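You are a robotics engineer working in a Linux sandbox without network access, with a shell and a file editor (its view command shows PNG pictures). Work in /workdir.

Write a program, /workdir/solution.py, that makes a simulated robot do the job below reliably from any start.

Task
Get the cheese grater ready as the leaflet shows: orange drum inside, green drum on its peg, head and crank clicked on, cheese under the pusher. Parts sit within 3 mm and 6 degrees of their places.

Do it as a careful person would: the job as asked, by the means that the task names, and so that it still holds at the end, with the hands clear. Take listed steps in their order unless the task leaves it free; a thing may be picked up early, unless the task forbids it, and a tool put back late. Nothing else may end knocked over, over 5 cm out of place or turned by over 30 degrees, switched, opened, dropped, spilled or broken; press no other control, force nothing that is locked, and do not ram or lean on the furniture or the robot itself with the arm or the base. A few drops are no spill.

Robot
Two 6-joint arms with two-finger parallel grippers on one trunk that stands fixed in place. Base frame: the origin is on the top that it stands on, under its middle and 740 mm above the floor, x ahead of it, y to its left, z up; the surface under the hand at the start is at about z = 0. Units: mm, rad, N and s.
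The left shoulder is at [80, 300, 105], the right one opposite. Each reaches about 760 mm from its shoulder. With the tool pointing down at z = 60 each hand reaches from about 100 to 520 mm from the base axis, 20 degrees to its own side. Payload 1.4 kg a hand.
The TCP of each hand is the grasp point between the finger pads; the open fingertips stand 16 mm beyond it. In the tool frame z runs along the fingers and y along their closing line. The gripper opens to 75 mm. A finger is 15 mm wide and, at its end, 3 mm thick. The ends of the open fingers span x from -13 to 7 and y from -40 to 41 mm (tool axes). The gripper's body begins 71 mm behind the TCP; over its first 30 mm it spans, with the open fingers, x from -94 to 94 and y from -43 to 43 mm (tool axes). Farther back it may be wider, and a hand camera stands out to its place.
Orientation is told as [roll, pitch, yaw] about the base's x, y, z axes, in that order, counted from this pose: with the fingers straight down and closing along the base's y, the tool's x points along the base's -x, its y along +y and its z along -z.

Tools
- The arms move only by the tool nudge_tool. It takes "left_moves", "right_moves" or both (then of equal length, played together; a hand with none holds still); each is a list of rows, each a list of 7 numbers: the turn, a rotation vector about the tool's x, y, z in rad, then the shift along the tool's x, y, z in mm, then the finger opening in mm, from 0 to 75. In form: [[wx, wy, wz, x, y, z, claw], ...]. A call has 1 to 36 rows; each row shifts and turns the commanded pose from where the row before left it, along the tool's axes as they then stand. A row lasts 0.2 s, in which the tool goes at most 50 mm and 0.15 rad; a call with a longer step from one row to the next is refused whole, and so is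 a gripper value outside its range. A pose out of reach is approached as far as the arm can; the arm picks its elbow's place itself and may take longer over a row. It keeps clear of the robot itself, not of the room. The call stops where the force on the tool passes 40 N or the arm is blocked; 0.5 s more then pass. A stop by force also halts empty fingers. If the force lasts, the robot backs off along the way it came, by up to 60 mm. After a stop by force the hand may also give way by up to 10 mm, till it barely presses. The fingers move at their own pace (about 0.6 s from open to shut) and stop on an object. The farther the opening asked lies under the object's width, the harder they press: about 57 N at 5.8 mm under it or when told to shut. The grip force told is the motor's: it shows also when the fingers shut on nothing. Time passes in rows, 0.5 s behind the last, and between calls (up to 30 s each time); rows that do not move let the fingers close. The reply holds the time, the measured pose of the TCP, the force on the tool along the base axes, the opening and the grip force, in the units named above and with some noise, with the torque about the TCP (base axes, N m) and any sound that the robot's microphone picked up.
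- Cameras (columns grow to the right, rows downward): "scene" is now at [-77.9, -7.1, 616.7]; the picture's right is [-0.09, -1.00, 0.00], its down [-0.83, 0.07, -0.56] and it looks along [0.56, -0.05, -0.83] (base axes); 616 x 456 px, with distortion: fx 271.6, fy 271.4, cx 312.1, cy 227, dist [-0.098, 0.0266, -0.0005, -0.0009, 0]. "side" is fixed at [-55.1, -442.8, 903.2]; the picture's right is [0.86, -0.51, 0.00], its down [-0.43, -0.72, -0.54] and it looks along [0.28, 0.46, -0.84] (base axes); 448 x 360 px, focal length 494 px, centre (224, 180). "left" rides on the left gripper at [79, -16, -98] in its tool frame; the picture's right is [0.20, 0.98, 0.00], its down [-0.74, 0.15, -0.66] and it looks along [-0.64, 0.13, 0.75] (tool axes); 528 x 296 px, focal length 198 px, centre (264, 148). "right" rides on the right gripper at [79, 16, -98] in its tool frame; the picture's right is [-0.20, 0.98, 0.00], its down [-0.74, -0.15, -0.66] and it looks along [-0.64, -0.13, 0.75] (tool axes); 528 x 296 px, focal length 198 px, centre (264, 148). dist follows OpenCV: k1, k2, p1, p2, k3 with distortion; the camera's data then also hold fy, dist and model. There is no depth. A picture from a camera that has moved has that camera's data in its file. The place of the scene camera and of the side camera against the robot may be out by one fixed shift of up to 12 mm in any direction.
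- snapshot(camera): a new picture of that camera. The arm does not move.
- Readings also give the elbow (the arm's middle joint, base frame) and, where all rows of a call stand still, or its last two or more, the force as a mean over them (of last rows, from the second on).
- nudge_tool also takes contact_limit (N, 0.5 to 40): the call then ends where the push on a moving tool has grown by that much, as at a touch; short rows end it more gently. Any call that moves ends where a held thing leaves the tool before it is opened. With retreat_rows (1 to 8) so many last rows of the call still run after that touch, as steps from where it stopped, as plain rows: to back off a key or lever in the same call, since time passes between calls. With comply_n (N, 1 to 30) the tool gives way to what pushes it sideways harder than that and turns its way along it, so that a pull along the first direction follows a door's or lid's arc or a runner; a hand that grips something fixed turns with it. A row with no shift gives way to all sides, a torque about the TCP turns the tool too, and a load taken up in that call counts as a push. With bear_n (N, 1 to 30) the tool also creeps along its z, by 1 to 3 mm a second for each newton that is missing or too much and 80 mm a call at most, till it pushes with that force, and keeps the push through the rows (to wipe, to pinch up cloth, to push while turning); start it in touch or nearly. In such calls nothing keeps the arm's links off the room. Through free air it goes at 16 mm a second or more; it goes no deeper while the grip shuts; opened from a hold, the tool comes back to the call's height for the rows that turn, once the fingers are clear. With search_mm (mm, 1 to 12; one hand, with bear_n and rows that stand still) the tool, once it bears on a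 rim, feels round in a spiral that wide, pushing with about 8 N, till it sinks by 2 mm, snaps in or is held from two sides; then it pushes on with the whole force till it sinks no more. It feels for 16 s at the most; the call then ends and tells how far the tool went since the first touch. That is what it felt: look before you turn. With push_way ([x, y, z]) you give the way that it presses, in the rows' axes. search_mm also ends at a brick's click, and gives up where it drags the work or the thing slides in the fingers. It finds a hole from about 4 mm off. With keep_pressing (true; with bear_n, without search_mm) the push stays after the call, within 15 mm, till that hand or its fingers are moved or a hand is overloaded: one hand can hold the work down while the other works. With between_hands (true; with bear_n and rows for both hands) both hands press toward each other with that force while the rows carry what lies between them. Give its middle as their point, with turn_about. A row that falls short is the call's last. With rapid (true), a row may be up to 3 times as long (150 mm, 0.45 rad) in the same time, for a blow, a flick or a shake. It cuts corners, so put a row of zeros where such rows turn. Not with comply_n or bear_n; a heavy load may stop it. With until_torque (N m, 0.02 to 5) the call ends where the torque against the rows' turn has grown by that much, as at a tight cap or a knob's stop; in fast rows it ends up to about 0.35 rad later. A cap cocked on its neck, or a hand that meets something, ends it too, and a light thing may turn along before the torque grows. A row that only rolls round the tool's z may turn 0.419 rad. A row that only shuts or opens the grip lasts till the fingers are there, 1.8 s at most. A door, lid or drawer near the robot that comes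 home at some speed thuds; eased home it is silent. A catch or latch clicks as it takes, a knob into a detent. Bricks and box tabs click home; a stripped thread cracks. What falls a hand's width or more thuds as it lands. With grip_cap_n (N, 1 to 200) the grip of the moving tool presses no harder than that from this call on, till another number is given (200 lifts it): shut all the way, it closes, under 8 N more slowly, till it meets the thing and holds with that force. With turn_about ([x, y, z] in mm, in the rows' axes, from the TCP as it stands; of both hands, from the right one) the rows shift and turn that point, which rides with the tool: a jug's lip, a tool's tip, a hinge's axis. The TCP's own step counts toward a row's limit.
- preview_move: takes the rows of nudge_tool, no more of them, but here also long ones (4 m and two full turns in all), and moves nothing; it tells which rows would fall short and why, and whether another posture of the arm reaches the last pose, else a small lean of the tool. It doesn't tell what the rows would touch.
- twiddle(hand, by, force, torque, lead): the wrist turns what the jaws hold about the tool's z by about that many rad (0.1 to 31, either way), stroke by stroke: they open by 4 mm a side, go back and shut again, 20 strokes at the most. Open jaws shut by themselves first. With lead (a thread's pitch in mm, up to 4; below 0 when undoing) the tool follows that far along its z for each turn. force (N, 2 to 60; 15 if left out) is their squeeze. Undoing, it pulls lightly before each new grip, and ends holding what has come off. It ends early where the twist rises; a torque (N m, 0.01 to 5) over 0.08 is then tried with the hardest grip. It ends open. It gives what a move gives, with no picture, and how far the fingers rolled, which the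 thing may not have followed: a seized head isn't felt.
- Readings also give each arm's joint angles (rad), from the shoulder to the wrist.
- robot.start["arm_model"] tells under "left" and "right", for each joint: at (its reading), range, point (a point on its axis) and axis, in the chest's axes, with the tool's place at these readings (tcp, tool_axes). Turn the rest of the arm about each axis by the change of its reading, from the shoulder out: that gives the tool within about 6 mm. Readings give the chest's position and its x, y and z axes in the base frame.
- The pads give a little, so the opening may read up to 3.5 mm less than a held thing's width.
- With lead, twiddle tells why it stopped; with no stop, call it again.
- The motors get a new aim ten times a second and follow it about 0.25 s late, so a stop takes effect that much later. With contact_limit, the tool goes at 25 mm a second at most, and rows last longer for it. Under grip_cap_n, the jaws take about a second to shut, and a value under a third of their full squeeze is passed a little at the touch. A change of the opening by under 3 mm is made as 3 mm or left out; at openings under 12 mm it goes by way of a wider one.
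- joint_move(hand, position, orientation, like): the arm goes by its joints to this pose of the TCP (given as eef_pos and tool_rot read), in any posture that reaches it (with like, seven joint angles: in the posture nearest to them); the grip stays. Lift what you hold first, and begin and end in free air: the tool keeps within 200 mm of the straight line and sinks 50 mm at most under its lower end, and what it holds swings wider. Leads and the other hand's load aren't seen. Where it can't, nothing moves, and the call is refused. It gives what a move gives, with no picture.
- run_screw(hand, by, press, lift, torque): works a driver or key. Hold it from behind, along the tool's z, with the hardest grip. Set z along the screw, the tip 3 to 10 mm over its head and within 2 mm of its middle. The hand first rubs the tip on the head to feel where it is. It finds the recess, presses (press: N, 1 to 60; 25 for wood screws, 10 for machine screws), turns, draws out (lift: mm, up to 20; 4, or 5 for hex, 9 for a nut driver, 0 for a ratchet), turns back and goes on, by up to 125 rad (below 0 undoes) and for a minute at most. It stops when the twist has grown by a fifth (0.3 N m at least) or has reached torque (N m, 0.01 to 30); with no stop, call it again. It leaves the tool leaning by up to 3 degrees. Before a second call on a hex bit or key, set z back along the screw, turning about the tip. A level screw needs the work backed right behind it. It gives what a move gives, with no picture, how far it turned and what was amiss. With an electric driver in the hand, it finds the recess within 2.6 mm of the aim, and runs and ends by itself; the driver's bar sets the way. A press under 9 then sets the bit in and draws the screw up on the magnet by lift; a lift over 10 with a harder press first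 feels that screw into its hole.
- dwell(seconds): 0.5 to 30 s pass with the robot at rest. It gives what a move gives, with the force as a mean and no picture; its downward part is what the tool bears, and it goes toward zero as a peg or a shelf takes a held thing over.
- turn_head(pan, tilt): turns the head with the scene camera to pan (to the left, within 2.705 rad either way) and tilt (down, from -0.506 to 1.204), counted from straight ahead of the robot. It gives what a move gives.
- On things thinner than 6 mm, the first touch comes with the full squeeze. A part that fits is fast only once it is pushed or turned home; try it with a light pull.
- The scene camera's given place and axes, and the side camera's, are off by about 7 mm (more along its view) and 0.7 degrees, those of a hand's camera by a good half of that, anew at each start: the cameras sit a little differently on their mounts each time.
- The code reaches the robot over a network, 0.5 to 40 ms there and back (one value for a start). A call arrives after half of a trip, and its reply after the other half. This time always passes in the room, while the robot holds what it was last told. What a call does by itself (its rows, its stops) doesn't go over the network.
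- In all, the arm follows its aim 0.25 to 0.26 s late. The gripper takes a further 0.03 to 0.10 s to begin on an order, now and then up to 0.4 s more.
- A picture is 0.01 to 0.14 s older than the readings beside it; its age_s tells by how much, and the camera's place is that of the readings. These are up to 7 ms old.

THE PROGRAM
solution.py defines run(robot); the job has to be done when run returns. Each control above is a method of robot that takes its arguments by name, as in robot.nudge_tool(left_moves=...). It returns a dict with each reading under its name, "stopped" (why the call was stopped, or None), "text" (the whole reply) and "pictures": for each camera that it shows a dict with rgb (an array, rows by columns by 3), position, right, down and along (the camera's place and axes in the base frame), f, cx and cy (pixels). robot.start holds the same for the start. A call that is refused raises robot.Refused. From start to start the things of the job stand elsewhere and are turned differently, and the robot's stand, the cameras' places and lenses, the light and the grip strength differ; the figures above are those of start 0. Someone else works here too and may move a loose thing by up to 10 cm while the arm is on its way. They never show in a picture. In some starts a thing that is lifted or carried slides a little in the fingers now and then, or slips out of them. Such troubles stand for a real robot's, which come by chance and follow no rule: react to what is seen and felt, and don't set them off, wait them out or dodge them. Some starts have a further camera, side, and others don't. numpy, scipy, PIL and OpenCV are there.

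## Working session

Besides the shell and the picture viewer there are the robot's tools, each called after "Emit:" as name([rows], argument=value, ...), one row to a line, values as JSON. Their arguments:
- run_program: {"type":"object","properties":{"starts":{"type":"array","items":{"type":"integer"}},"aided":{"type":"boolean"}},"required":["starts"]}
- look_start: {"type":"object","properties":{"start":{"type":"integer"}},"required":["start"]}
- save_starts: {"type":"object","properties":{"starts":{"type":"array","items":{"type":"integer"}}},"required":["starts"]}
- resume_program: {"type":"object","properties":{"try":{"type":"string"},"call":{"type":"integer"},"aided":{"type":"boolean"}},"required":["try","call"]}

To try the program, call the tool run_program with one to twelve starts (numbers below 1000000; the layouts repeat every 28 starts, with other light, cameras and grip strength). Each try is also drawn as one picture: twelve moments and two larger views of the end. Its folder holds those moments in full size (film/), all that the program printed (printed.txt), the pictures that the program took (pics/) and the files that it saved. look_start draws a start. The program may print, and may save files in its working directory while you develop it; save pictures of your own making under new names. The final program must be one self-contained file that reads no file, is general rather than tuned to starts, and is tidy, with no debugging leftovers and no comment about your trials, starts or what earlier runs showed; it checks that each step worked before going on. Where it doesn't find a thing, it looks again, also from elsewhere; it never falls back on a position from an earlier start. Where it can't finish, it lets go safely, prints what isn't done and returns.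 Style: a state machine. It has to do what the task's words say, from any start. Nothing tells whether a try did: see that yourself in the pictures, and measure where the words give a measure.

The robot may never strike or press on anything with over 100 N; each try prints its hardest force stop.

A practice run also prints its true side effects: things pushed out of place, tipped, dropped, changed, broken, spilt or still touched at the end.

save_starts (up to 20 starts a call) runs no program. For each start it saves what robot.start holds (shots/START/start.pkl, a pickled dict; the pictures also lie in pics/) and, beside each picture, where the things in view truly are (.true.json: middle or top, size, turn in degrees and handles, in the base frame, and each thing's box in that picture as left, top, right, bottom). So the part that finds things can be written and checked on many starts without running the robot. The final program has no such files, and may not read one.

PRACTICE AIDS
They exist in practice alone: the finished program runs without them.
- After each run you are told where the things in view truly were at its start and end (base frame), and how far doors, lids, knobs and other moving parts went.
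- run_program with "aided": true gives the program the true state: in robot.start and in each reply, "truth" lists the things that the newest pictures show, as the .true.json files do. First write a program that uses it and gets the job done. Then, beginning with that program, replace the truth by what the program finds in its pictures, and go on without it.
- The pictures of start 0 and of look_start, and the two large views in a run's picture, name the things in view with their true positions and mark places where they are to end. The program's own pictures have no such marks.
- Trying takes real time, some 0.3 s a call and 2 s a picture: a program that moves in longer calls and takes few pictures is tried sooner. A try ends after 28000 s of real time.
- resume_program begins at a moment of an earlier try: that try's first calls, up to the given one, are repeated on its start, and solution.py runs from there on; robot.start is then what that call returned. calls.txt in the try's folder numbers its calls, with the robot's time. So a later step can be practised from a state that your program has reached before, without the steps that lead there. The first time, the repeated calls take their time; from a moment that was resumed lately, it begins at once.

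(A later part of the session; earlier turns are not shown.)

```bash
cd /workdir; ls; ls dev | head -80; wc -l solution.py dev/final_045.py; diff -r p dev/p_045; cp dev/final_045.py solution.py
```

```text
__pycache__
dev
p
pics
runs
shots
solution.py
src
start0
all0.png
all1.png
ard.py
armfit.py
ba.pkl
ba.py
build.sh
clw.py
clw2.py
cmd_drift.py
cmp.out
cmpv.sh
cmpw.sh
cover.pkl
cover.py
cover2.py
cupt.py
d203.py
dr.py
e.py
e039.txt
e1.py
e2.py
e3.py
e4.py
e5.py
e6.py
e7.py
e8.py
e9.py
ed.py
endpics.py
ends.sh
f2.out
fake.old
fake.out
fake.out2
fake.out3
fake.py
fake2.py
feeds.py
final_039.py
final_045.py
find.sh
find2.py
fric.py
fw.py
grip.py
guard.py
j1.py
j2.py
j3.py
j4.py
j5.py
j6.py
j7.py
lag.pkl
lagdata.py
layouts.py
lean.py
lib.py
lint.py
lying.pkl
meas.py
meet.py
mont.py
mount.py
movers.py
nf.py
ov0.py
p_023
p_026
p_027
p_028
p_029
p_030
p_031
p_032
p_033
p_037
  2458 solution.py
  2322 dev/final_045.py
  4780 total
diff -r p/20_shapes.py dev/p_045/20_shapes.py
351d350
<     holds += [grip for way in (Y, -Y) for grip in grips((34, 0, 3.5), Z, 7, range(-50, 51, 25), way, pad=11, cost=6)]
diff -r p/45_world.py dev/p_045/45_world.py
42,43c42
<         self.local, self.lost, self.parent, self.postures = {}, {}, {}, {}
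<         self.walls, self.cramped = np.full(2, np.inf), False
---
>         self.local, self.lost, self.parent, self.postures, self.walls = {}, {}, {}, {}, np.full(2, np.inf)
diff -r p/60_space.py dev/p_045/60_space.py
9c9
< NEAREST_WALLS, WALL_MARGIN, SPARE_MARGIN = np.array([660.0, 430]), 12.0, 7.0
---
> NEAREST_WALLS, WALL_MARGIN = np.array([660.0, 430]), 12.0
30,33c30
<     """One arm's true kinematics and all that is in its way; `other` is the other arm's posture, if not as now.
< 
<     While the world is cramped, smaller margins are kept from the walls and from the robot itself.
<     """
---
>     """One arm's true kinematics and all that is in its way; `other` is the other arm's posture, if not as now."""
39d35
<         self.spared = SPARE_MARGIN * world.cramped
48c44
<         radii = radii + PARKING_ROOM * (is_parked(hand, q) and not world.cramped)
---
>         radii = radii + PARKING_ROOM * is_parked(hand, q)
74c70
<                           (self.walls + self.spared - flat[:, :2]).min(1) - radii)
---
>                           (self.walls - flat[:, :2]).min(1) - radii)
92,94d87
<         from_robot = np.min([(ball_gaps(centres[:, upper - 1:], self.balls) - radii[upper - 1:]).min(1),
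<                              (ball_gaps(centres[:, tool:], own) - radii[tool:]).min(1),
<                              (ARM_FOOT.distance(BASE["left"], as_read).T - in_tool[..., 3]).min(1)], axis=0)
96c89,91
<                        from_robot + self.spared], axis=0)
---
>                        (ball_gaps(centres[:, upper - 1:], self.balls) - radii[upper - 1:]).min(1),
>                        (ball_gaps(centres[:, tool:], own) - radii[tool:]).min(1),
>                        (ARM_FOOT.distance(BASE["left"], as_read).T - in_tool[..., 3]).min(1)], axis=0)
diff -r p/80_job.py dev/p_045/80_job.py
26d25
<                 self.world.cramped |= isinstance(trouble, NoWay)
126d124
<             self.world.cramped = False
```

```bash
cd /workdir; cat dev/d203.py; echo ------; cat dev/rlib.py; echo -----; ls runs | tail -5; ls runs/046*; cat runs/046*/trace.txt | cut -c1-200 | head -120
```

```text
from fake import *
def w203():
    j=Job(R(7)); w=world_of(7,j.worker.fixed_cameras); w.follow(j.worker.postures())
    P=lambda n,c,y: shift(c)@turn('z',y*DEG)@shift(-SHAPES[n].mesh.centre)
    w.put('stand',P('stand',(281,-30,66),-103),spread(0,0)); w.put('pusher',P('pusher',(428,342,32),0),spread(0,0))
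    for n in ('cup','green drum','head'): w.put(n,place_of(w,n),spread(0,0))
    w.put('orange drum',shift(139,330,0)@turn('z',5*DEG)@SHAPES['orange drum'].rests[1],spread(0,0))
    return j,w
def parts(self,q,opening,close):
    in_tool = hand_balls(self.hand, opening)
    centres, radii = robot_balls(self.hand, q + self.zero, in_tool); centres = apply(self.base, centres)
    upper, tool = len(ARM_BALLS[1]), sum(map(len, ARM_BALLS.values()))
    own = np.dstack([centres[:, :upper + 3], np.broadcast_to(radii[:upper + 3], (len(q), upper + 3))])
    wrist = link_frames(self.hand, q * (0, 1, 1, 1, 1, 1))[4][:, 0, 3] - BASE[self.hand][0, 3]
    as_read = apply(forward(self.hand, q), in_tool[..., :3]); as_read[..., 1] = abs(as_read[..., 1])
    return np.array([wrist - LEAST_WRIST_REACH, self.gaps(centres[:, upper - 2:], radii[upper - 2:], close).min(1),
                   (ball_gaps(centres[:, upper - 1:], self.balls) - radii[upper - 1:]).min(1),
                   (ball_gaps(centres[:, tool:], own) - radii[tool:]).min(1),
                   (ARM_FOOT.distance(BASE["left"], as_read).T - in_tool[..., 3]).min(1)]).min(1)
def why(w,name,n=6,holds=None):
    sh=SHAPES[name]; T=w.pose(name)
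    for h in HANDS:
        sp=lone_space(w,h); rows=[]
        for k,g in enumerate(holds or sh.grips):
            ts=T@sh.twins@g.pose
            for t in ts[(ts[:,2,2]<.2)&(joint_room(sp.joints(ts))>0)]:
                q=np.vstack([sp.joints(t[None]),sp.joints_leaning(np.array([t@BACK,shift(0,0,LIFT)@t]))]); jr=joint_room(q)
                cl=parts(sp,q,g.opening,('board',name))
                rows.append((round(min(jr.min()*100,cl.min()),1),h,g.width,g.pose[:3,3],t[:3,2],t[:3,1],jr,'wrist/things/robot/own/foot',cl.round(0)))
        for r in sorted(rows,key=lambda r:-r[0])[:n]: print(*r)
if __name__=='__main__':
    j,w=w203(); print(w.pose('orange drum')[:3,2]); why(w,'orange drum'); print(JOINT_LOW,JOINT_HIGH)
------
"""replay of dev runs"""
from vlib import *
class Run:
    def __init__(s,run,start):
        s.dir=f'/workdir/runs/{int(run):03d}_start{start}'
        s.log,s.snaps=pickle.load(open(s.dir+'/log.pkl','rb'))
        s.G={c:balancing_gains(cv2.imdecode(d['rgb'],1)) for c,d in s.log[0][2]['pictures'].items()}
    def pic(s,c,i,po):
        d=s.log[i][2]['pictures'][c]; p=Picture(c,{**d,'rgb':cv2.imdecode(d['rgb'],1)},s.G[c],{h:Posture(*v) for h,v in po.items()}); p.index=i; return p
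    def at(s,i,tag='after'):
        t,k,w,P=[x for x in s.snaps if x[1]>=i and x[0].startswith(tag)][0]
        W=World([]); vars(W).update(pickle.loads(w)); W.postures={h:Posture(*v) for h,v in W.postures.items()}; s.watched=[n for n in t[7:].split(',') if n]
        return W,[s.pic(*p) for p in P]
    def truth(s,i):
        tr={}
        for _,_,r in s.log[:i+1]:
            for t in r.get('truth') or []:
                if t['name'] in TN: tr[TN[t['name']]]=t
        return tr
if __name__=='__main__':
    # rlib.py run start idx[:name[:radius[:x,y,z]]] ...
    R=Run(*sys.argv[1:3]); ims=[]
    for a in sys.argv[3:]:
        a=a.split(':'); w,P=R.at(int(a[0]))
        for p in P:
            if len(a)==1: ims.append(overlay(w,p,text=f'{p.index} {p.camera}')); continue
            n=[n for n in SHAPES if n.startswith(a[1])][0]; rad=float(a[2]) if len(a)>2 else SHAPES[n].mesh.radius*1.2
            c=apply(inv(w.camera(p)[0])@w.pose(n),eval(a[3]) if len(a)>3 else SHAPES[n].mesh.centre); u=p.pixels(c); r=rad*p.f/c[2]
            if c[2]>10 and (u>0).all() and (u<p.size).all():
                ims.append(overlay(w,p,None,200/r,(*(u-r),*(u+r)),text=f'{p.index} {p.camera}'))
                if os.environ.get('RAW'): ims.append(overlay(w,p,['leaflet'],200/r,(*(u-r),*(u+r)),gain=float(os.environ['RAW']),text=' '))
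    mont(ims,min(len(ims),3 if len(a)==1 else 4),'/workdir/dev/v.png')
-----
045_start203
045_start204
045_start215
045_start222
046_start203
calls.txt
events.pkl
film
film.png
log.pkl
pics
printed.txt
solution.py
trace.txt
trims.pkl
SURVEY [0] t=0 cpu=0
  found stand  err(-0.7 1.2 0.5) dyaw -0.4 tilt 0.3/0
  found green drum  aside(-0.9 0.5 0.0) out 0.4 ang 0.5 TRUE(-0.8 0.2 0.5) err(-0.6 1.5 0.2) dyaw 0.0 tilt 0.7/0
  found board  err(-1.5 1.8 0.0) dyaw 0.2 tilt 0.0/0
  found orange drum  err(-3.0 1.8 1.0) dyaw 0.0 tilt 91.3/91
  found head  aside(0.0 1.0 -0.0) out 0.2 ang 0.3 TRUE(-2.2 0.1 0.1) err(1.6 2.1 0.8) dyaw -0.4 tilt 0.2/2
  found cheese  err(-0.1 1.4 1.0) dyaw 0.5 tilt 2.2/0
  found leaflet  err(-17.9 1.4 3.3) dyaw 0.2 tilt 0.0/0
  found cup  aside(0.1 0.1 -0.0) out 0.7 ang 0.3 TRUE(0.6 -0.0 0.0) err(-0.8 1.5 1.3) dyaw 0.0 tilt 0.5/0
  found crank  err(-0.7 1.1 2.5) dyaw -0.3 tilt 0.7/0
  found pusher  err(-1.5 2.6 0.0) dyaw 0.1 tilt 1.0/0
  walls [678. 532.]
CHOOSE [30] t=727 cpu=35
!! choose: no way to grip and place the orange drum
RECOVER [30] t=727 cpu=36
SURVEY [31] t=758 cpu=36
  [61] crank 0.84/300 err(-0.5 1.1 2.5) dyaw -0.3 tilt 0.7/0
  [61] head 0.84/1617 aside(-0.2 0.7 0.0) out 0.2 ang 0.6 TRUE(-2.2 0.1 0.1) err(0.9 2.2 0.9) dyaw -0.4 tilt 0.4/2
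  [61] green drum 0.66/833 aside(-0.8 0.5 0.0) out 0.4 ang 0.3 TRUE(-0.8 0.2 0.5) err(-0.6 1.8 0.3) dyaw 0.0 tilt 0.5/0
  [61] orange drum 0.75/400 err(-2.8 1.7 1.2) dyaw 0.0 tilt 91.2/91
  [61] cup 0.81/828 aside(0.1 0.0 -0.0) out 0.6 ang 0.1 TRUE(0.6 -0.0 0.0) err(-0.8 1.6 1.3) dyaw 0.0 tilt 0.4/0
  [61] stand 0.89/1269 err(-0.7 1.4 0.6) dyaw -0.3 tilt 0.2/0
  [61] pusher 0.82/322 err(-1.4 2.7 -0.0) dyaw 0.3 tilt 1.1/0
  [61] cheese 0.96/180 err(0.0 1.5 1.1) dyaw 0.5 tilt 1.3/0
CHOOSE [61] t=822 cpu=41
!! choose: no way to grip and place the orange drum
RECOVER [61] t=822 cpu=42
SURVEY [62] t=827 cpu=42
  [92] crank 0.85/299 err(-0.3 1.2 2.3) dyaw -0.4 tilt 0.6/0
  [92] head 0.85/1625 aside(-0.2 0.6 0.0) out 0.2 ang 0.8 TRUE(-2.2 0.1 0.1) err(0.6 2.3 0.9) dyaw -0.3 tilt 0.6/2
  [92] green drum 0.65/840 aside(-0.7 0.5 0.0) out 0.4 ang 0.3 TRUE(-0.8 0.2 0.5) err(-0.6 1.9 0.4) dyaw 0.0 tilt 0.4/0
  [92] orange drum 0.75/393 err(-2.7 1.8 1.2) dyaw 0.0 tilt 91.2/91
  [92] cup 0.81/814 aside(0.2 -0.0 -0.0) out 0.6 ang 0.2 TRUE(0.6 -0.0 0.0) err(-0.7 1.7 1.3) dyaw 0.0 tilt 0.3/0
  [92] stand 0.89/1254 err(-0.6 1.6 0.6) dyaw -0.3 tilt 0.2/0
  [92] pusher 0.83/323 err(-1.4 2.7 0.2) dyaw 0.4 tilt 1.1/0
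  [92] cheese 0.96/175 err(0.2 1.6 1.0) dyaw 0.5 tilt 1.2/0
CHOOSE [92] t=890 cpu=47
!! choose: no way to grip and place the orange drum
RECOVER [92] t=890 cpu=48
SURVEY [93] t=895 cpu=48
  [123] crank 0.83/297 err(-0.1 1.1 2.3) dyaw -0.3 tilt 0.6/0
  [123] head 0.86/1632 aside(-0.2 0.5 0.0) out 0.1 ang 0.9 TRUE(-2.2 0.1 0.1) err(0.5 2.3 0.9) dyaw -0.3 tilt 0.8/2
  [123] green drum 0.67/831 aside(-0.7 0.5 0.0) out 0.3 ang 0.3 TRUE(-0.8 0.2 0.5) err(-0.5 1.9 0.4) dyaw 0.0 tilt 0.4/0
  [123] orange drum 0.76/393 err(-2.6 1.8 1.1) dyaw 0.0 tilt 91.2/91
  [123] cup 0.82/815 aside(0.2 -0.1 -0.0) out 0.6 ang 0.2 TRUE(0.6 -0.0 0.0) err(-0.6 1.7 1.3) dyaw 0.0 tilt 0.3/0
  [123] stand 0.90/1262 err(-0.5 1.6 0.7) dyaw -0.3 tilt 0.2/0
  [123] pusher 0.83/326 err(-1.3 2.8 0.2) dyaw 0.3 tilt 1.1/0
  [123] cheese 0.96/184 err(0.4 1.6 1.0) dyaw 0.5 tilt 1.0/0
CHOOSE [123] t=958 cpu=53
!! choose: no way to grip and place the orange drum
RECOVER [123] t=958 cpu=54
SURVEY [124] t=964 cpu=54
  [154] crank 0.83/297 err(-0.0 1.1 2.2) dyaw -0.3 tilt 0.6/0
  [154] head 0.85/1662 aside(-0.2 0.5 0.0) out 0.2 ang 1.0 TRUE(-2.2 0.1 0.1) err(0.4 2.3 0.9) dyaw -0.3 tilt 0.9/2
  [154] green drum 0.65/845 aside(-0.7 0.5 0.0) out 0.3 ang 0.3 TRUE(-0.8 0.2 0.5) err(-0.5 2.0 0.5) dyaw 0.0 tilt 0.4/0
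  [154] orange drum 0.77/394 err(-2.6 1.9 1.1) dyaw 0.0 tilt 91.2/91
  [154] cup 0.81/826 aside(0.2 -0.1 -0.0) out 0.6 ang 0.2 TRUE(0.6 -0.0 0.0) err(-0.6 1.7 1.3) dyaw 0.0 tilt 0.3/0
  [154] stand 0.89/1257 err(-0.5 1.6 0.7) dyaw -0.3 tilt 0.2/0
  [154] pusher 0.85/323 err(-1.3 2.8 0.3) dyaw 0.3 tilt 1.0/0
  [154] cheese 0.96/183 err(0.4 1.7 1.1) dyaw 0.6 tilt 0.9/0
CHOOSE [154] t=1027 cpu=60
!! choose: no way to grip and place the orange drum
RECOVER [154] t=1027 cpu=60
SURVEY [155] t=1032 cpu=60
  [185] crank 0.84/288 err(0.0 1.2 2.1) dyaw -0.3 tilt 0.5/0
  [185] head 0.87/1626 aside(-0.2 0.5 0.0) out 0.2 ang 1.1 TRUE(-2.2 0.1 0.1) err(0.4 2.3 1.0) dyaw -0.3 tilt 0.9/2
  [185] green drum 0.64/833 aside(-0.7 0.5 0.0) out 0.3 ang 0.3 TRUE(-0.8 0.2 0.5) err(-0.5 2.0 0.5) dyaw 0.0 tilt 0.3/0
  [185] orange drum 0.76/400 err(-2.6 1.9 1.1) dyaw 0.0 tilt 91.2/91
  [185] cup 0.81/822 aside(0.2 -0.1 -0.0) out 0.6 ang 0.2 TRUE(0.6 -0.0 0.0) err(-0.5 1.7 1.4) dyaw 0.0 tilt 0.3/0
  [185] stand 0.89/1268 err(-0.5 1.6 0.8) dyaw -0.3 tilt 0.2/0
  [185] pusher 0.84/327 err(-1.3 2.9 0.3) dyaw 0.4 tilt 1.0/0
  [185] cheese 0.96/182 err(0.4 1.7 1.1) dyaw 0.6 tilt 0.9/0
CHOOSE [185] t=1096 cpu=66
!! choose: no way to grip and place the orange drum
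RECOVER [185] t=1096 cpu=67
SURVEY [186] t=1101 cpu=67
  [216] crank 0.85/283 err(0.1 1.1 2.1) dyaw -0.3 tilt 0.5/0
  [216] head 0.86/1650 aside(-0.1 0.4 -0.0) out 0.2 ang 1.2 TRUE(-2.2 0.1 0.1) err(0.4 2.4 1.0) dyaw -0.2 tilt 1.0/2
  [216] green drum 0.63/846 aside(-0.7 0.5 0.0) out 0.3 ang 0.3 TRUE(-0.8 0.2 0.5) err(-0.5 2.0 0.6) dyaw 0.0 tilt 0.4/0
  [216] orange drum 0.74/406 err(-2.5 1.9 1.1) dyaw 0.0 tilt 91.2/91
  [216] cup 0.81/824 aside(0.2 -0.1 -0.0) out 0.6 ang 0.2 TRUE(0.6 -0.0 0.0) err(-0.5 1.7 1.4) dyaw 0.0 tilt 0.3/0
  [216] stand 0.89/1275 err(-0.4 1.7 0.8) dyaw -0.3 tilt 0.2/0
  [216] pusher 0.85/331 err(-1.3 2.9 0.4) dyaw 0.3 tilt 1.0/0
  [216] cheese 0.96/185 err(0.5 1.7 1.1) dyaw 0.7 tilt 0.8/0
CHOOSE [216] t=1165 cpu=72
!! choose: no way to grip and place the orange drum
RECOVER [216] t=1165 cpu=73
SURVEY [217] t=1170 cpu=73
  [247] crank 0.82/280 err(0.1 1.1 2.1) dyaw -0.3 tilt 0.5/0
  [247] head 0.89/1629 aside(-0.1 0.4 -0.0) out 0.2 ang 1.2 TRUE(-2.2 0.1 0.1) err(0.4 2.4 1.1) dyaw -0.2 tilt 1.1/2
  [247] green drum 0.65/838 aside(-0.7 0.5 0.0) out 0.3 ang 0.3 TRUE(-0.8 0.2 0.5) err(-0.4 2.1 0.6) dyaw 0.0 tilt 0.4/0
  [247] orange drum 0.75/401 err(-2.5 1.9 1.1) dyaw 0.0 tilt 91.2/91
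  [247] cup 0.81/825 aside(0.2 -0.1 -0.0) out 0.6 ang 0.2 TRUE(0.6 -0.0 0.0) err(-0.4 1.7 1.4) dyaw 0.0 tilt 0.4/0
  [247] stand 0.90/1257 err(-0.4 1.7 0.8) dyaw -0.3 tilt 0.2/0
  [247] pusher 0.84/324 err(-1.3 3.0 0.4) dyaw 0.3 tilt 1.0/0
  [247] cheese 0.96/183 err(0.5 1.7 1.1) dyaw 0.7 tilt 0.7/0
CHOOSE [247] t=1233 cpu=79
!! choose: no way to grip and place the orange drum
RECOVER [247] t=1233 cpu=79
SURVEY [248] t=1238 cpu=79
  [278] crank 0.83/292 err(0.2 1.1 2.0) dyaw -0.3 tilt 0.5/0
  [278] head 0.89/1662 aside(-0.1 0.4 -0.0) out 0.2 ang 1.3 TRUE(-2.2 0.1 0.1) err(0.4 2.5 1.1) dyaw -0.2 tilt 1.2/2
  [278] green drum 0.65/851 aside(-0.7 0.5 0.0) out 0.3 ang 0.3 TRUE(-0.8 0.2 0.5) err(-0.4 2.2 0.6) dyaw 0.0 tilt 0.4/0
  [278] orange drum 0.75/391 err(-2.5 1.9 1.0) dyaw 0.0 tilt 91.2/91
  [278] cup 0.82/821 aside(0.2 -0.1 -0.0) out 0.6 ang 0.2 TRUE(0.6 -0.0 0.0) err(-0.4 1.7 1.4) dyaw 0.0 tilt 0.3/0
  [278] stand 0.88/1259 err(-0.3 1.7 0.8) dyaw -0.3 tilt 0.1/0
  [278] pusher 0.84/329 err(-1.3 3.0 0.4) dyaw 0.3 tilt 1.0/0
  [278] cheese 0.96/183 err(0.6 1.7 1.1) dyaw 0.7 tilt 0.7/0
CHOOSE [278] t=1302 cpu=85
!! choose: no way to grip and place the orange drum
RECOVER [278] t=1302 cpu=85
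SURVEY [279] t=1307 cpu=85
  [309] crank 0.85/292 err(0.3 1.1 2.0) dyaw -0.3 tilt 0.5/0
  [309] head 0.88/1634 aside(-0.0 0.4 -0.0) out 0.2 ang 1.3 TRUE(-2.2 0.1 0.1) err(0.3 2.5 1.0) dyaw -0.2 tilt 1.2/2
  [309] green drum 0.67/845 aside(-0.7 0.5 0.0) out 0.3 ang 0.3 TRUE(-0.8 0.2 0.5) err(-0.4 2.2 0.6) dyaw 0.0 tilt 0.4/0
  [309] orange drum 0.76/390 err(-2.5 1.9 1.0) dyaw 0.0 tilt 91.2/91
  [309] cup 0.81/816 aside(0.2 -0.2 -0.0) out 0.6 ang 0.2 TRUE(0.6 -0.0 0.0) err(-0.4 1.7 1.4) dyaw 0.0 tilt 0.3/0
  [309] stand 0.90/1267 err(-0.3 1.7 0.8) dyaw -0.3 tilt 0.1/0
  [309] pusher 0.83/329 err(-1.3 3.0 0.5) dyaw 0.3 tilt 0.9/0
  [309] cheese 0.96/183 err(0.6 1.8 1.1) dyaw 0.7 tilt 0.7/0
```

```bash
cd /workdir; cat p/60_space.py p/65*.py 2>/dev/null | head -420; ls p
```

```text
# ---------------------------------------------------------------- free space and routes

MIRROR = {hand: np.array([s, 1, 1, 1, s, s]) for hand, s in SIDE.items()}
PARKED = np.array([-0.1, -0.67, 1.7, 1.42, 0.12, -0.82])
UPWARD = np.array([0, -0.35, -0.25, 0, 0, 0])
OVERVIEWS = np.array([(0.14, 0.3, 1.28, 1.42, -0.6, 1.9), (-1.04, -0.3, 1.69, 1.42, -0.21, 0.91),
                      (-1.18, -0.33, 1.67, 1.42, 0.63, -1.89), (-0.43, -0.18, 0.99, 1.33, -0.14, -1.65),
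                      (-0.42, 0.33, 0.81, 1.09, -0.5, -1.9), (-0.38, -0.7, 2.02, 1.42, 0.66, -1.9), PARKED])
NEAREST_WALLS, WALL_MARGIN, SPARE_MARGIN = np.array([660.0, 430]), 12.0, 7.0
TALLEST_PART, LEAST_WRIST_REACH, PARKING_ROOM = 160.0, 40.0, 25.0


def is_parked(hand, q):
    return abs(q - PARKED * MIRROR[hand]).max() < 0.1


def ball_gaps(points, balls):
    """Distance from each point to the nearest of some balls."""
    points, centres = np.float32(points), np.float32(balls[..., :3])
    squares = (norm(points)[..., None] ** 2 + norm(centres)[..., None, :] ** 2
               - 2 * points @ np.swapaxes(centres, -1, -2))
    return (np.sqrt(np.maximum(squares, 0)) - np.float32(balls[..., None, :, 3])).min(-1)


def part_balls(name, T):
    return np.c_[apply(T, SHAPES[name].points), np.full(len(SHAPES[name].points), 2)]


class Space:
    """One arm's true kinematics and all that is in its way; `other` is the other arm's posture, if not as now.

    While the world is cramped, smaller margins are kept from the walls and from the robot itself.
    """

    def __init__(self, world, hand, other=None):
        self.hand, self.base, self.zero = hand, world.base(hand), world.joint_errors(hand, world.postures[hand])[0]
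        self.things = {name: world.pose(name) for name in world.local if world.carrier(name) != hand}
        self.floor, self.walls = (0, world.walls - WALL_MARGIN) if self.things else (TALLEST_PART, NEAREST_WALLS)
        self.spared = SPARE_MARGIN * world.cramped
        self.load = np.vstack([np.zeros((0, 4)), *[part_balls(name, inv(world.pose(hand)) @ world.pose(name))
                                                   for name in world.local if world.carrier(name) == hand]])
        self.balls = TRUNK_BALLS
        self.avoid_other(world, world.postures[OTHER[hand]].q if other is None else other)

    def avoid_other(self, world, q):
        hand = OTHER[self.hand]
        centres, radii = robot_balls(hand, q + world.error(hand, "zero"), hand_balls(hand, world.postures[hand].width))
        radii = radii + PARKING_ROOM * (is_parked(hand, q) and not world.cramped)
        self.balls = np.vstack([self.balls, np.c_[apply(world.base(hand), centres), radii]])

    def but(self, **things):
        """The same space with some things elsewhere, or gone where the pose is None."""
        space = copy(self)
        space.things = {name: T for name, T in {**self.things, **things}.items() if T is not None}
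        return space

    def joints(self, tools):
        return inverse(self.hand, inv(self.base) @ tools) - self.zero

    def joints_leaning(self, tools):
        """Joint angles for tool poses, with the tool leaning outward where the wrist cannot bend far enough."""
        q = self.joints(tools)
        pivot = shift(tools[..., :3, 3]) @ turn("z", q[..., 0])
        lean = np.clip(1.6 * (JOINT_HIGH[3] - 0.045 - q[..., 3]), -0.2, 0)
        return self.joints(pivot @ turn("y", lean) @ inv(pivot) @ tools)

    def tool(self, q):
        return self.base @ forward(self.hand, q + self.zero)

    def gaps(self, points, radii, close=()):
        """Room around balls. Things that may come close, and the table with its board, seem several times as far."""
        flat, radii = points.reshape(-1, 3), np.broadcast_to(radii, points.shape[:-1]).ravel()
        gaps = np.minimum((flat[:, 2] - self.floor - radii) * (4 if "board" in close else 1),
                          (self.walls + self.spared - flat[:, :2]).min(1) - radii)
        for name, T in self.things.items():
            shape = SHAPES[name]
            near = np.flatnonzero((abs(apply(inv(T), flat) - shape.mesh.centre) - shape.mesh.half).max(1) - radii < 60)
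            room = shape.distance(T, flat[near]) - radii[near]
            gaps[near] = np.minimum(gaps[near], room * (4 if name in close else 1))
        return gaps.reshape(points.shape[:-1])

    def clearance(self, q, opening, close=(), loaded=False):
        """Least room around the arm for each row of joint angles."""
        in_tool = hand_balls(self.hand, opening)
        centres, radii = robot_balls(self.hand, q + self.zero, np.vstack([in_tool, self.load]) if loaded else in_tool)
        centres = apply(self.base, centres)
        upper, tool = len(ARM_BALLS[1]), sum(map(len, ARM_BALLS.values()))
        own = np.dstack([centres[:, :upper + 3], np.broadcast_to(radii[:upper + 3], (len(q), upper + 3))])
        wrist = link_frames(self.hand, q * (0, 1, 1, 1, 1, 1))[4][:, 0, 3] - BASE[self.hand][0, 3]
        as_read = apply(forward(self.hand, q), in_tool[..., :3])
        as_read[..., 1] = abs(as_read[..., 1])
        from_robot = np.min([(ball_gaps(centres[:, upper - 1:], self.balls) - radii[upper - 1:]).min(1),
                             (ball_gaps(centres[:, tool:], own) - radii[tool:]).min(1),
                             (ARM_FOOT.distance(BASE["left"], as_read).T - in_tool[..., 3]).min(1)], axis=0)
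        return np.min([wrist - LEAST_WRIST_REACH, self.gaps(centres[:, upper - 2:], radii[upper - 2:], close).min(1),
                       from_robot + self.spared], axis=0)

    def route(self, start, goal, opening):
        """Corners of a way for the arm and its load that keeps well clear of things, except where its ends do not."""
        rng, ends = np.random.default_rng(0), np.array([start, goal])
        room_at_ends = self.clearance(ends, opening, loaded=True)

        def toll(a, b):
            q = np.linspace(a, b, int(joint_distance(a, b) / 12) + 3)
            room = self.clearance(q, opening, loaded=True)
            needed = (room_at_ends - 2 + margin / 150 * joint_distance(q[:, None], ends)).min(1)
            return np.inf if (room < np.minimum(needed, margin)).any() else np.maximum(50 - room, 0).sum() * 0.8

        def scatter(count, width):
            nodes = start + rng.uniform(-0.2, 1.2, (count, 1)).clip(0, 1) * (goal - start)
            nodes += rng.uniform(0.1, 1, (count, 1)) * rng.normal(UPWARD, width / JOINT_LEVERS, (count, 6))
            return np.clip(nodes, JOINT_LOW + 0.06, JOINT_HIGH - 0.06)

        raised = self.joints_leaning(np.vstack([shift(0, 0, up) @ self.tool(ends) @ shift(0, 0, -back)
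                                                for up, back in ((40, 0), (90, 0), (0, 50))]))
        raised = np.clip(raised, JOINT_LOW + 0.04, JOINT_HIGH - 0.04)
        usual = np.vstack([raised, PARKED * MIRROR[self.hand], scatter(60, 90)])
        usual = usual[self.clearance(usual, opening, loaded=True) > 12]
        for margin, hard in ((20, False), (20, True), (10, True)):
            nodes = explore(ends, scatter(700, 300), toll) if hard else usual
            corners = cheapest_way(np.vstack([ends, *nodes]), toll)
            if corners is not None:
                return corners
        raise NoWay(f"no free way for the {self.hand} arm")


def explore(ends, targets, toll):
    """Grows trees of free ways from both ends toward the targets; returns the nodes of the first two ways that meet."""
    def nearest(tree, q):
        return tree[joint_distance(np.array([way[-1] for way in tree]), q).argmin()]

    trees = [[[end]] for end in ends]
    for target in targets:
        trees.reverse()
        way = nearest(trees[0], target)
        node = way[-1] + (target - way[-1]) * 130 / max(130, joint_distance(target, way[-1]))
        if toll(way[-1], node) < np.inf:
            trees[0].append(way + [node])
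            other = nearest(trees[1], node)
            if toll(node, other[-1]) < np.inf:
                return [*way[1:], node, *other[1:]]
    return []


def cheapest_way(nodes, toll):
    """The nodes that lead from the first to the second. A leg's toll is asked only once it lies on the best way."""
    costs = joint_distance(nodes[:, None], nodes) + 120
    asked, best = np.zeros(costs.shape, bool), (np.inf, None)
    for attempt in range(250):
        total, before = dijkstra(costs, indices=0, return_predecessors=True)
        if total[1] >= best[0] or (attempt > 40 and best[1] is not None):
            break
        way = [1]
        while way[0] != 0:
            way.insert(0, before[way[0]])
        for a, b in zip(way, way[1:]):
            if not asked[a, b]:
                asked[a, b] = asked[b, a] = True
                costs[a, b] = costs[b, a] = costs[a, b] + toll(nodes[a], nodes[b])
        best = min(best, (costs[way[:-1], way[1:]].sum(), nodes[way[1:]]), key=lambda option: option[0])
    return best[1]


# ---------------------------------------------------------------- choosing hands, grips and resting places

STAND_OFF, LIFT, REGRASP_COST = 60.0, 45.0, 3.0
BACK = shift(0, 0, -STAND_OFF)

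# One pick and place: the part's poses at both ends are the twins that go with the grip.
Move = namedtuple("Move", "name hand grip source target seated cost")


def shortfall(value, least, ample):
    """0 from ample upward, rising to 1 at the least that will do, and endless below that."""
    return np.where(value < least, np.inf, np.clip((ample - value) / (ample - least), 0, 1) ** 2)


def place_of(world, name):
    return world.pose(SEATS[name].host) @ SEATS[name].pose


def final_place(name, site):
    """A part's pose in the finished grater, with the stand at a site."""
    return site if name == "stand" else final_place(SEATS[name].host, site) @ SEATS[name].pose


def lone_space(world, hand):
    """The space of an arm while the other one is parked."""
    return Space(world, hand, PARKED * MIRROR[OTHER[hand]])


def way_out(name, T):
    """The direction in which a part at pose T leaves its seat."""
    return (T @ inv(SEATS[name].pose))[:3, :3] @ SEATS[name].out


def grip_costs(space, name, poses, seated=False, push=0.0, thorough=True, holds=None):
    """For each pose of a part and each grip, the cost of taking or leaving it there, and the best twin for that."""
    seat, holds = SEATS[name], holds or SHAPES[name].grips
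    tools = poses[:, None, None] @ SHAPES[name].twins[:, None] @ np.array([grip.pose for grip in holds])
    costs = np.full(tools.shape[:3], np.inf)
    out = way_out(name, poses[0]) if seated else Z
    tools = shift(out * seat.short * seated) @ tools
    index = np.nonzero((tools[..., 2, 2] < 0.2) & (joint_room(space.joints(tools)) > 0.04))
    tools, openings = tools[index], np.array([grip.opening for grip in holds])[index[2]]
    travel = seat.depth + seat.lead - seat.short if seated else LIFT
    raised = np.stack([shift(out * travel / 2) @ tools, shift(out * travel) @ tools])
    backed = np.stack([tools @ shift(0, 0, -STAND_OFF / 3), tools @ BACK])
    q = np.vstack([space.joints(tools[None]), space.joints_leaning(backed),
                   space.joints(raised) if seated else space.joints_leaning(raised)])
    cost = 3.5 * shortfall(joint_room(q).min(0), 0.025, 0.25) + 2 * shortfall(q[..., 2].min(0), 0, 1.0)
    cost += np.array([grip.cost for grip in holds])[index[2]] + 0.15 * abs(q[0, :, 5])
    balls = hand_balls(space.hand, openings)
    cost += shortfall((apply(tools, balls[..., :3])[..., 2] - balls[..., 3]).min(1), 0, 1)
    fit = np.flatnonzero(cost < np.inf)
    if thorough and len(fit):
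        space = space.but(**{name: shift(out * seat.short * seated) @ poses[0]})
        close, widths = ("board", name, seated and seat.host), np.array([grip.width for grip in holds])[index[2]]
        room = np.min([space.but(**{name: None}).clearance(q[0, fit], widths[fit], SHAPES),
                       *[space.clearance(each[fit], openings[fit], close) for each in q]], axis=0)
        cost[fit] += 8 * shortfall(room, 0, 28) + 20 * shortfall(room, 0, 6)
        for k in fit if push > 10 else ():
            tip = apply(poses[0], seat.tip)
            give = joint_torques(space.hand, q[0, k], -out * push, tip) / STIFFNESS
            cost[k] += 3 * shortfall(joint_room(q[0, k] + give), 0.02, 0.2) + 2 * norm(give)
            cost[k] += shortfall(-norm(cross(tools[k, :3, 3] - tip, out)), -25, -10)
    costs[index] = cost
    return costs.min(1), costs.argmin(1)


def much_alike(grip, other):
    return norm(to_step(inv(grip.pose) @ other.pose) / spread(0.3, 15)) < 1


def present_grip(world, move):
    """A move's grip as the held part now sits in the fingers."""
    held = inv(world.pose(move.hand)) @ world.pose(move.name)
    return move.grip._replace(pose=inv(SHAPES[move.name].twin_near(held, inv(move.grip.pose))))


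def can_still_seat(world, move):
    """Whether the hand has room at the seat, however the part has shifted in its fingers."""
    grip, space, place = present_grip(world, move), lone_space(world, move.hand), place_of(world, move.name)
    return (much_alike(grip, move.grip)
            or grip_costs(space, move.name, place[None], seated=True, holds=[grip])[0].item() < np.inf)


def footprint(name, T):
    """Discs (x, y, 0, radius) that cover the outline of a thing as seen from above."""
    corners = cv2.convexHull(np.float32(apply(T, SHAPES[name].solid.vertices)[:, :2]))[:, 0]
    sides = zip(corners, np.roll(corners, 1, axis=0))
    outline = np.vstack([np.linspace(a, b, int(norm(b - a) / 15) + 2) for a, b in sides])
    middle = (corners.min(0) + corners.max(0)) / 2
    return np.vstack([np.c_[outline, np.zeros((len(outline), 2))], (*middle, 0, norm(outline - middle).min())])


def resting_places(space, name, track):
    """Poses in which a part could be put down, on the roomiest flat spots that the arms reach well.

    They are clear of the stand's track and of the room that the hands need at its end.
    """
    shape, board = SHAPES[name], space.things["board"]
    keep_clear = [np.c_[apply(T, rectangle(110, 90, 0)), np.full(4, 62)] for T in track[::2]]
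    keep_clear += [np.c_[apply(T, ball_row((-150, -35, 0), (130, -35, 0), 4)), np.full(4, 60)] for T in track[-1:]]
    spots = grid(np.arange(170, 531, 15), np.arange(-570, 481, 15), [0])
    edge = Prism.beyond(*(abs(apply(inv(board), spots)) - SHAPES["board"].mesh.half).T[:2])
    spots[:, 2] = BOARD_TOP * (edge < 0)
    others = space.but(**{name: None, "board": None})
    taken = np.vstack([footprint(other, T) for other, T in others.things.items()] + [TRUNK_BALLS, *keep_clear])
    room = np.minimum(ball_gaps(spots * (1, 1, 0), taken * (1, 1, 0, 1)), (space.walls - 50 - spots[:, :2]).min(1))
    reach, places = np.array([norm(spots - base[:3, 3]) for base in BASE.values()]), []
    for rest in shape.rests:
        points = apply(rest, shape.mesh.vertices)
        radius, foot = norm(points[:, :2]).max(), norm(points[points[:, 2] < BOARD_TOP + 3, :2]).max()
        costs = shortfall(room - radius, 12, 100) + shortfall(abs(edge) - foot, 6, 50) / 5
        costs += abs(reach - 370).min(0) / 300 + shortfall(-edge, -170, -90)
        turns = list(distinct(shape, all_round(12) @ rest, 5, 0.01))
        for k in range(10):
            best = (costs + (k % 2) * reach.max(0) / 200).argmin()
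            if costs[best] < np.inf:
                places += [shift(spots[best]) @ T for T in turns]
                costs[norm(spots - spots[best]) < 70] = np.inf
    return np.array(places).reshape(-1, 4, 4)


def standing_out(world, name):
    """How far a part's leading point is aside of its way into the seat, and how far it still has to go."""
    place = place_of(world, name)
    offset, out = apply(SHAPES[name].twin_near(world.pose(name), place) - place, SEATS[name].tip), way_out(name, place)
    return offset - out * (offset @ out), offset @ out


def in_seat(world, name, margin=0.0):
    """Whether a part sticks in its seat, all the way or not, or stands within a margin before it."""
    if name not in SEATS or not world.local.keys() >= {name, SEATS[name].host}:
        return False
    (aside, out), angle = standing_out(world, name), SHAPES[name].mismatch(world.pose(name), place_of(world, name))[1]
    return norm(aside) < 9 + margin and abs(out) < SEATS[name].depth + 3 * margin and angle < 0.25


def plan_move(world, name, shunned, track=()):
    """The first move of the cheapest chain that takes a part to its seat or, given the stand's track, clear of it."""
    shape, spaces, aside = SHAPES[name], [lone_space(world, hand) for hand in HANDS], len(track) > 0
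    seat = final_place(name, track[-1]) if aside else place_of(world, name)
    poses = np.vstack([[shape.twin_near(world.pose(name), seat), seat], resting_places(spaces[0], name, track)])

    def rate(rows, **how):
        rated = [grip_costs(space, name, poses[rows], **how) for space in spaces]
        costs[rows], twins[rows] = (np.hstack(both) for both in zip(*rated))

    costs = np.full((len(poses), 2 * len(shape.grips)), np.inf)
    twins = np.zeros(costs.shape, int)
    rate([0], seated=in_seat(world, name))
    rate([1], seated=True, push=SEATS[name].push, thorough=not aside)
    for hand, grip in shunned:
        costs[0].reshape(2, -1)[HANDS.index(hand), [much_alike(grip, each) for each in shape.grips]] += 3
    if aside or (costs[0] + costs[1]).min() > costs[0].min() + costs[1].min() + REGRASP_COST:
        for rows in np.array_split(np.arange(2, len(poses)), 10):
            rate(rows, thorough=False)
    goals, rated = np.where(np.arange(len(poses)) == 1, 0, np.inf), {0, 1}
    if aside:
        goals = np.r_[np.inf, np.inf, np.minimum((costs[2:] + costs[1]).min(1), 2 * REGRASP_COST)]
    while True:
        chain, total = cheapest_chain(costs, goals)
        if total == np.inf:
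            raise NoWay(f"no way to grip and place the {name}")
        fresh = {row for _, row in chain} - rated
        if not fresh:
            break
        for row in fresh:
            rate([row])
        rated |= fresh
    column, row = chain[0]
    hand, grip = divmod(column, len(shape.grips))
    ends = [poses[end] @ shape.twins[twins[end, column]] for end in (0, row)]
    return Move(name, HANDS[hand], shape.grips[grip], *ends, row == 1, total)


def cheapest_chain(costs, goals):
    """Grips (columns) and poses (rows) that lead from row 0 to a goal in at most three moves, and their cost."""
    layers = [goals]
    for _ in range(2):
        onward = (costs + (costs + layers[-1][:, None]).min(0)).min(1) + REGRASP_COST
        layers.append(np.minimum(goals, np.r_[np.inf, np.inf, onward[2:]]))
    chain, totals, row = [], [], 0
    for remaining in layers[::-1]:
        options = costs[row] + costs + remaining[:, None]
        row, column = np.unravel_index(options.argmin(), options.shape)
        chain.append((column, row))
        totals.append(options.min())
        if goals[row] == remaining[row]:
            return chain, totals[0]


def hemmed_in(world, todo, site):
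    """The parts that will be hard to grip once the grater has grown, at a site, up to their step."""
    spaces, built = [lone_space(world, hand) for hand in HANDS], {"stand": site}
    for name in todo:
        now, later = (min(grip_costs(space.but(**things), name, world.pose(name)[None])[0].min() for space in spaces)
                      for things in ({}, built))
        if later > now + REGRASP_COST and not in_seat(world, name):
            yield name
        built[name] = final_place(name, site)


def plan_rolling(world, name):
    """A move that sets a part down aslant, so that it rolls from its back onto its side."""
    shape, source, moves = SHAPES[name], world.pose(name), []
    for rolled in source @ about(shape.mesh.centre, turn("x", np.array([0.65, -0.65]))):
        target = shift(0, 0, shape.bottom(source) - shape.bottom(rolled)) @ rolled
        for hand in HANDS:
            costs = sum(grip_costs(lone_space(world, hand), name, T[None])[0][0] for T in (source, target))
            moves.append(Move(name, hand, shape.grips[costs.argmin()], source, target, False, costs.min()))
    best = min(moves, key=attrgetter("cost"))
    if best.cost == np.inf:
        raise NoWay(f"no way to turn the {name} over")
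    return best


def plan_or_make_room(world, name, shunned, track=()):
    """A move for a part or, where there is none, one that takes a loose neighbour away from it."""
    try:
        if name == "crank" and world.pose(name)[2, 2] < -0.7:
            return plan_rolling(world, name)
        return plan_move(world, name, shunned[name], track)
    except NoWay:
        gaps = {other: SHAPES[name].distance(world.pose(name), part_balls(other, world.pose(other))[:, :3]).min()
                for other in SEATS if other != name and not in_seat(world, other)}
        keep_clear = [world.pose(name), *(track if len(track) else [world.pose("stand")])]
        for other in sorted((other for other in gaps if gaps[other] < 120), key=gaps.get):
            with suppress(NoWay):
                return plan_move(world, other, shunned[other], keep_clear)
        raise


def plan_return(world, move):
    """A move that puts a held part back. If it has shifted in the fingers too far for that, it goes to another spot or,
    failing that, is set down aslant."""
    shape, space, grip = SHAPES[move.name], lone_space(world, move.hand), present_grip(world, move)
    spots = resting_places(space, move.name, [world.pose("stand")])
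    costs = grip_costs(space, move.name, spots, thorough=False, holds=[grip])[0][:, 0]
    costs += 2 * REGRASP_COST * abs(spots[:, 2, 2] - move.source[2, 2])
    aslant = [move.source @ from_step(to_step(move.grip.pose @ inv(grip.pose)) * share) for share in (0.3, 0.6, 1)]
    aslant = [shift(0, 0, max(0, shape.bottom(move.source) - shape.bottom(T))) @ T for T in aslant]
    for pose in (move.source, *spots[costs.argsort()[:12]], *aslant):
        cost, twin = (each.item() for each in grip_costs(space, move.name, pose[None], holds=[grip]))
        if cost < np.inf:
            pose = pose @ shape.twins[twin]
            break
    return move._replace(grip=grip, source=pose, target=pose, seated=False)


def plan_brace(world, name, hand):
    """A grip by which a hand can hold a seated part against a push."""
    shape, seat, space = SHAPES[name], place_of(world, name), lone_space(world, hand)
    (costs,), (twins,) = grip_costs(space, name, seat[None], seated=True, push=SEATS["crank"].push)
    if costs.min() == np.inf:
        raise NoWay(f"no way to hold the {name}")
    pose = seat @ shape.twins[twins[costs.argmin()]]
    return Move(name, hand, shape.grips[costs.argmin()], pose, pose, True, costs.min())
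00_head.py
10_geometry.py
20_shapes.py
30_body.py
40_pictures.py
45_world.py
50_finding.py
60_space.py
65_plans.py
70_skills.py
80_job.py
90_run.py
```

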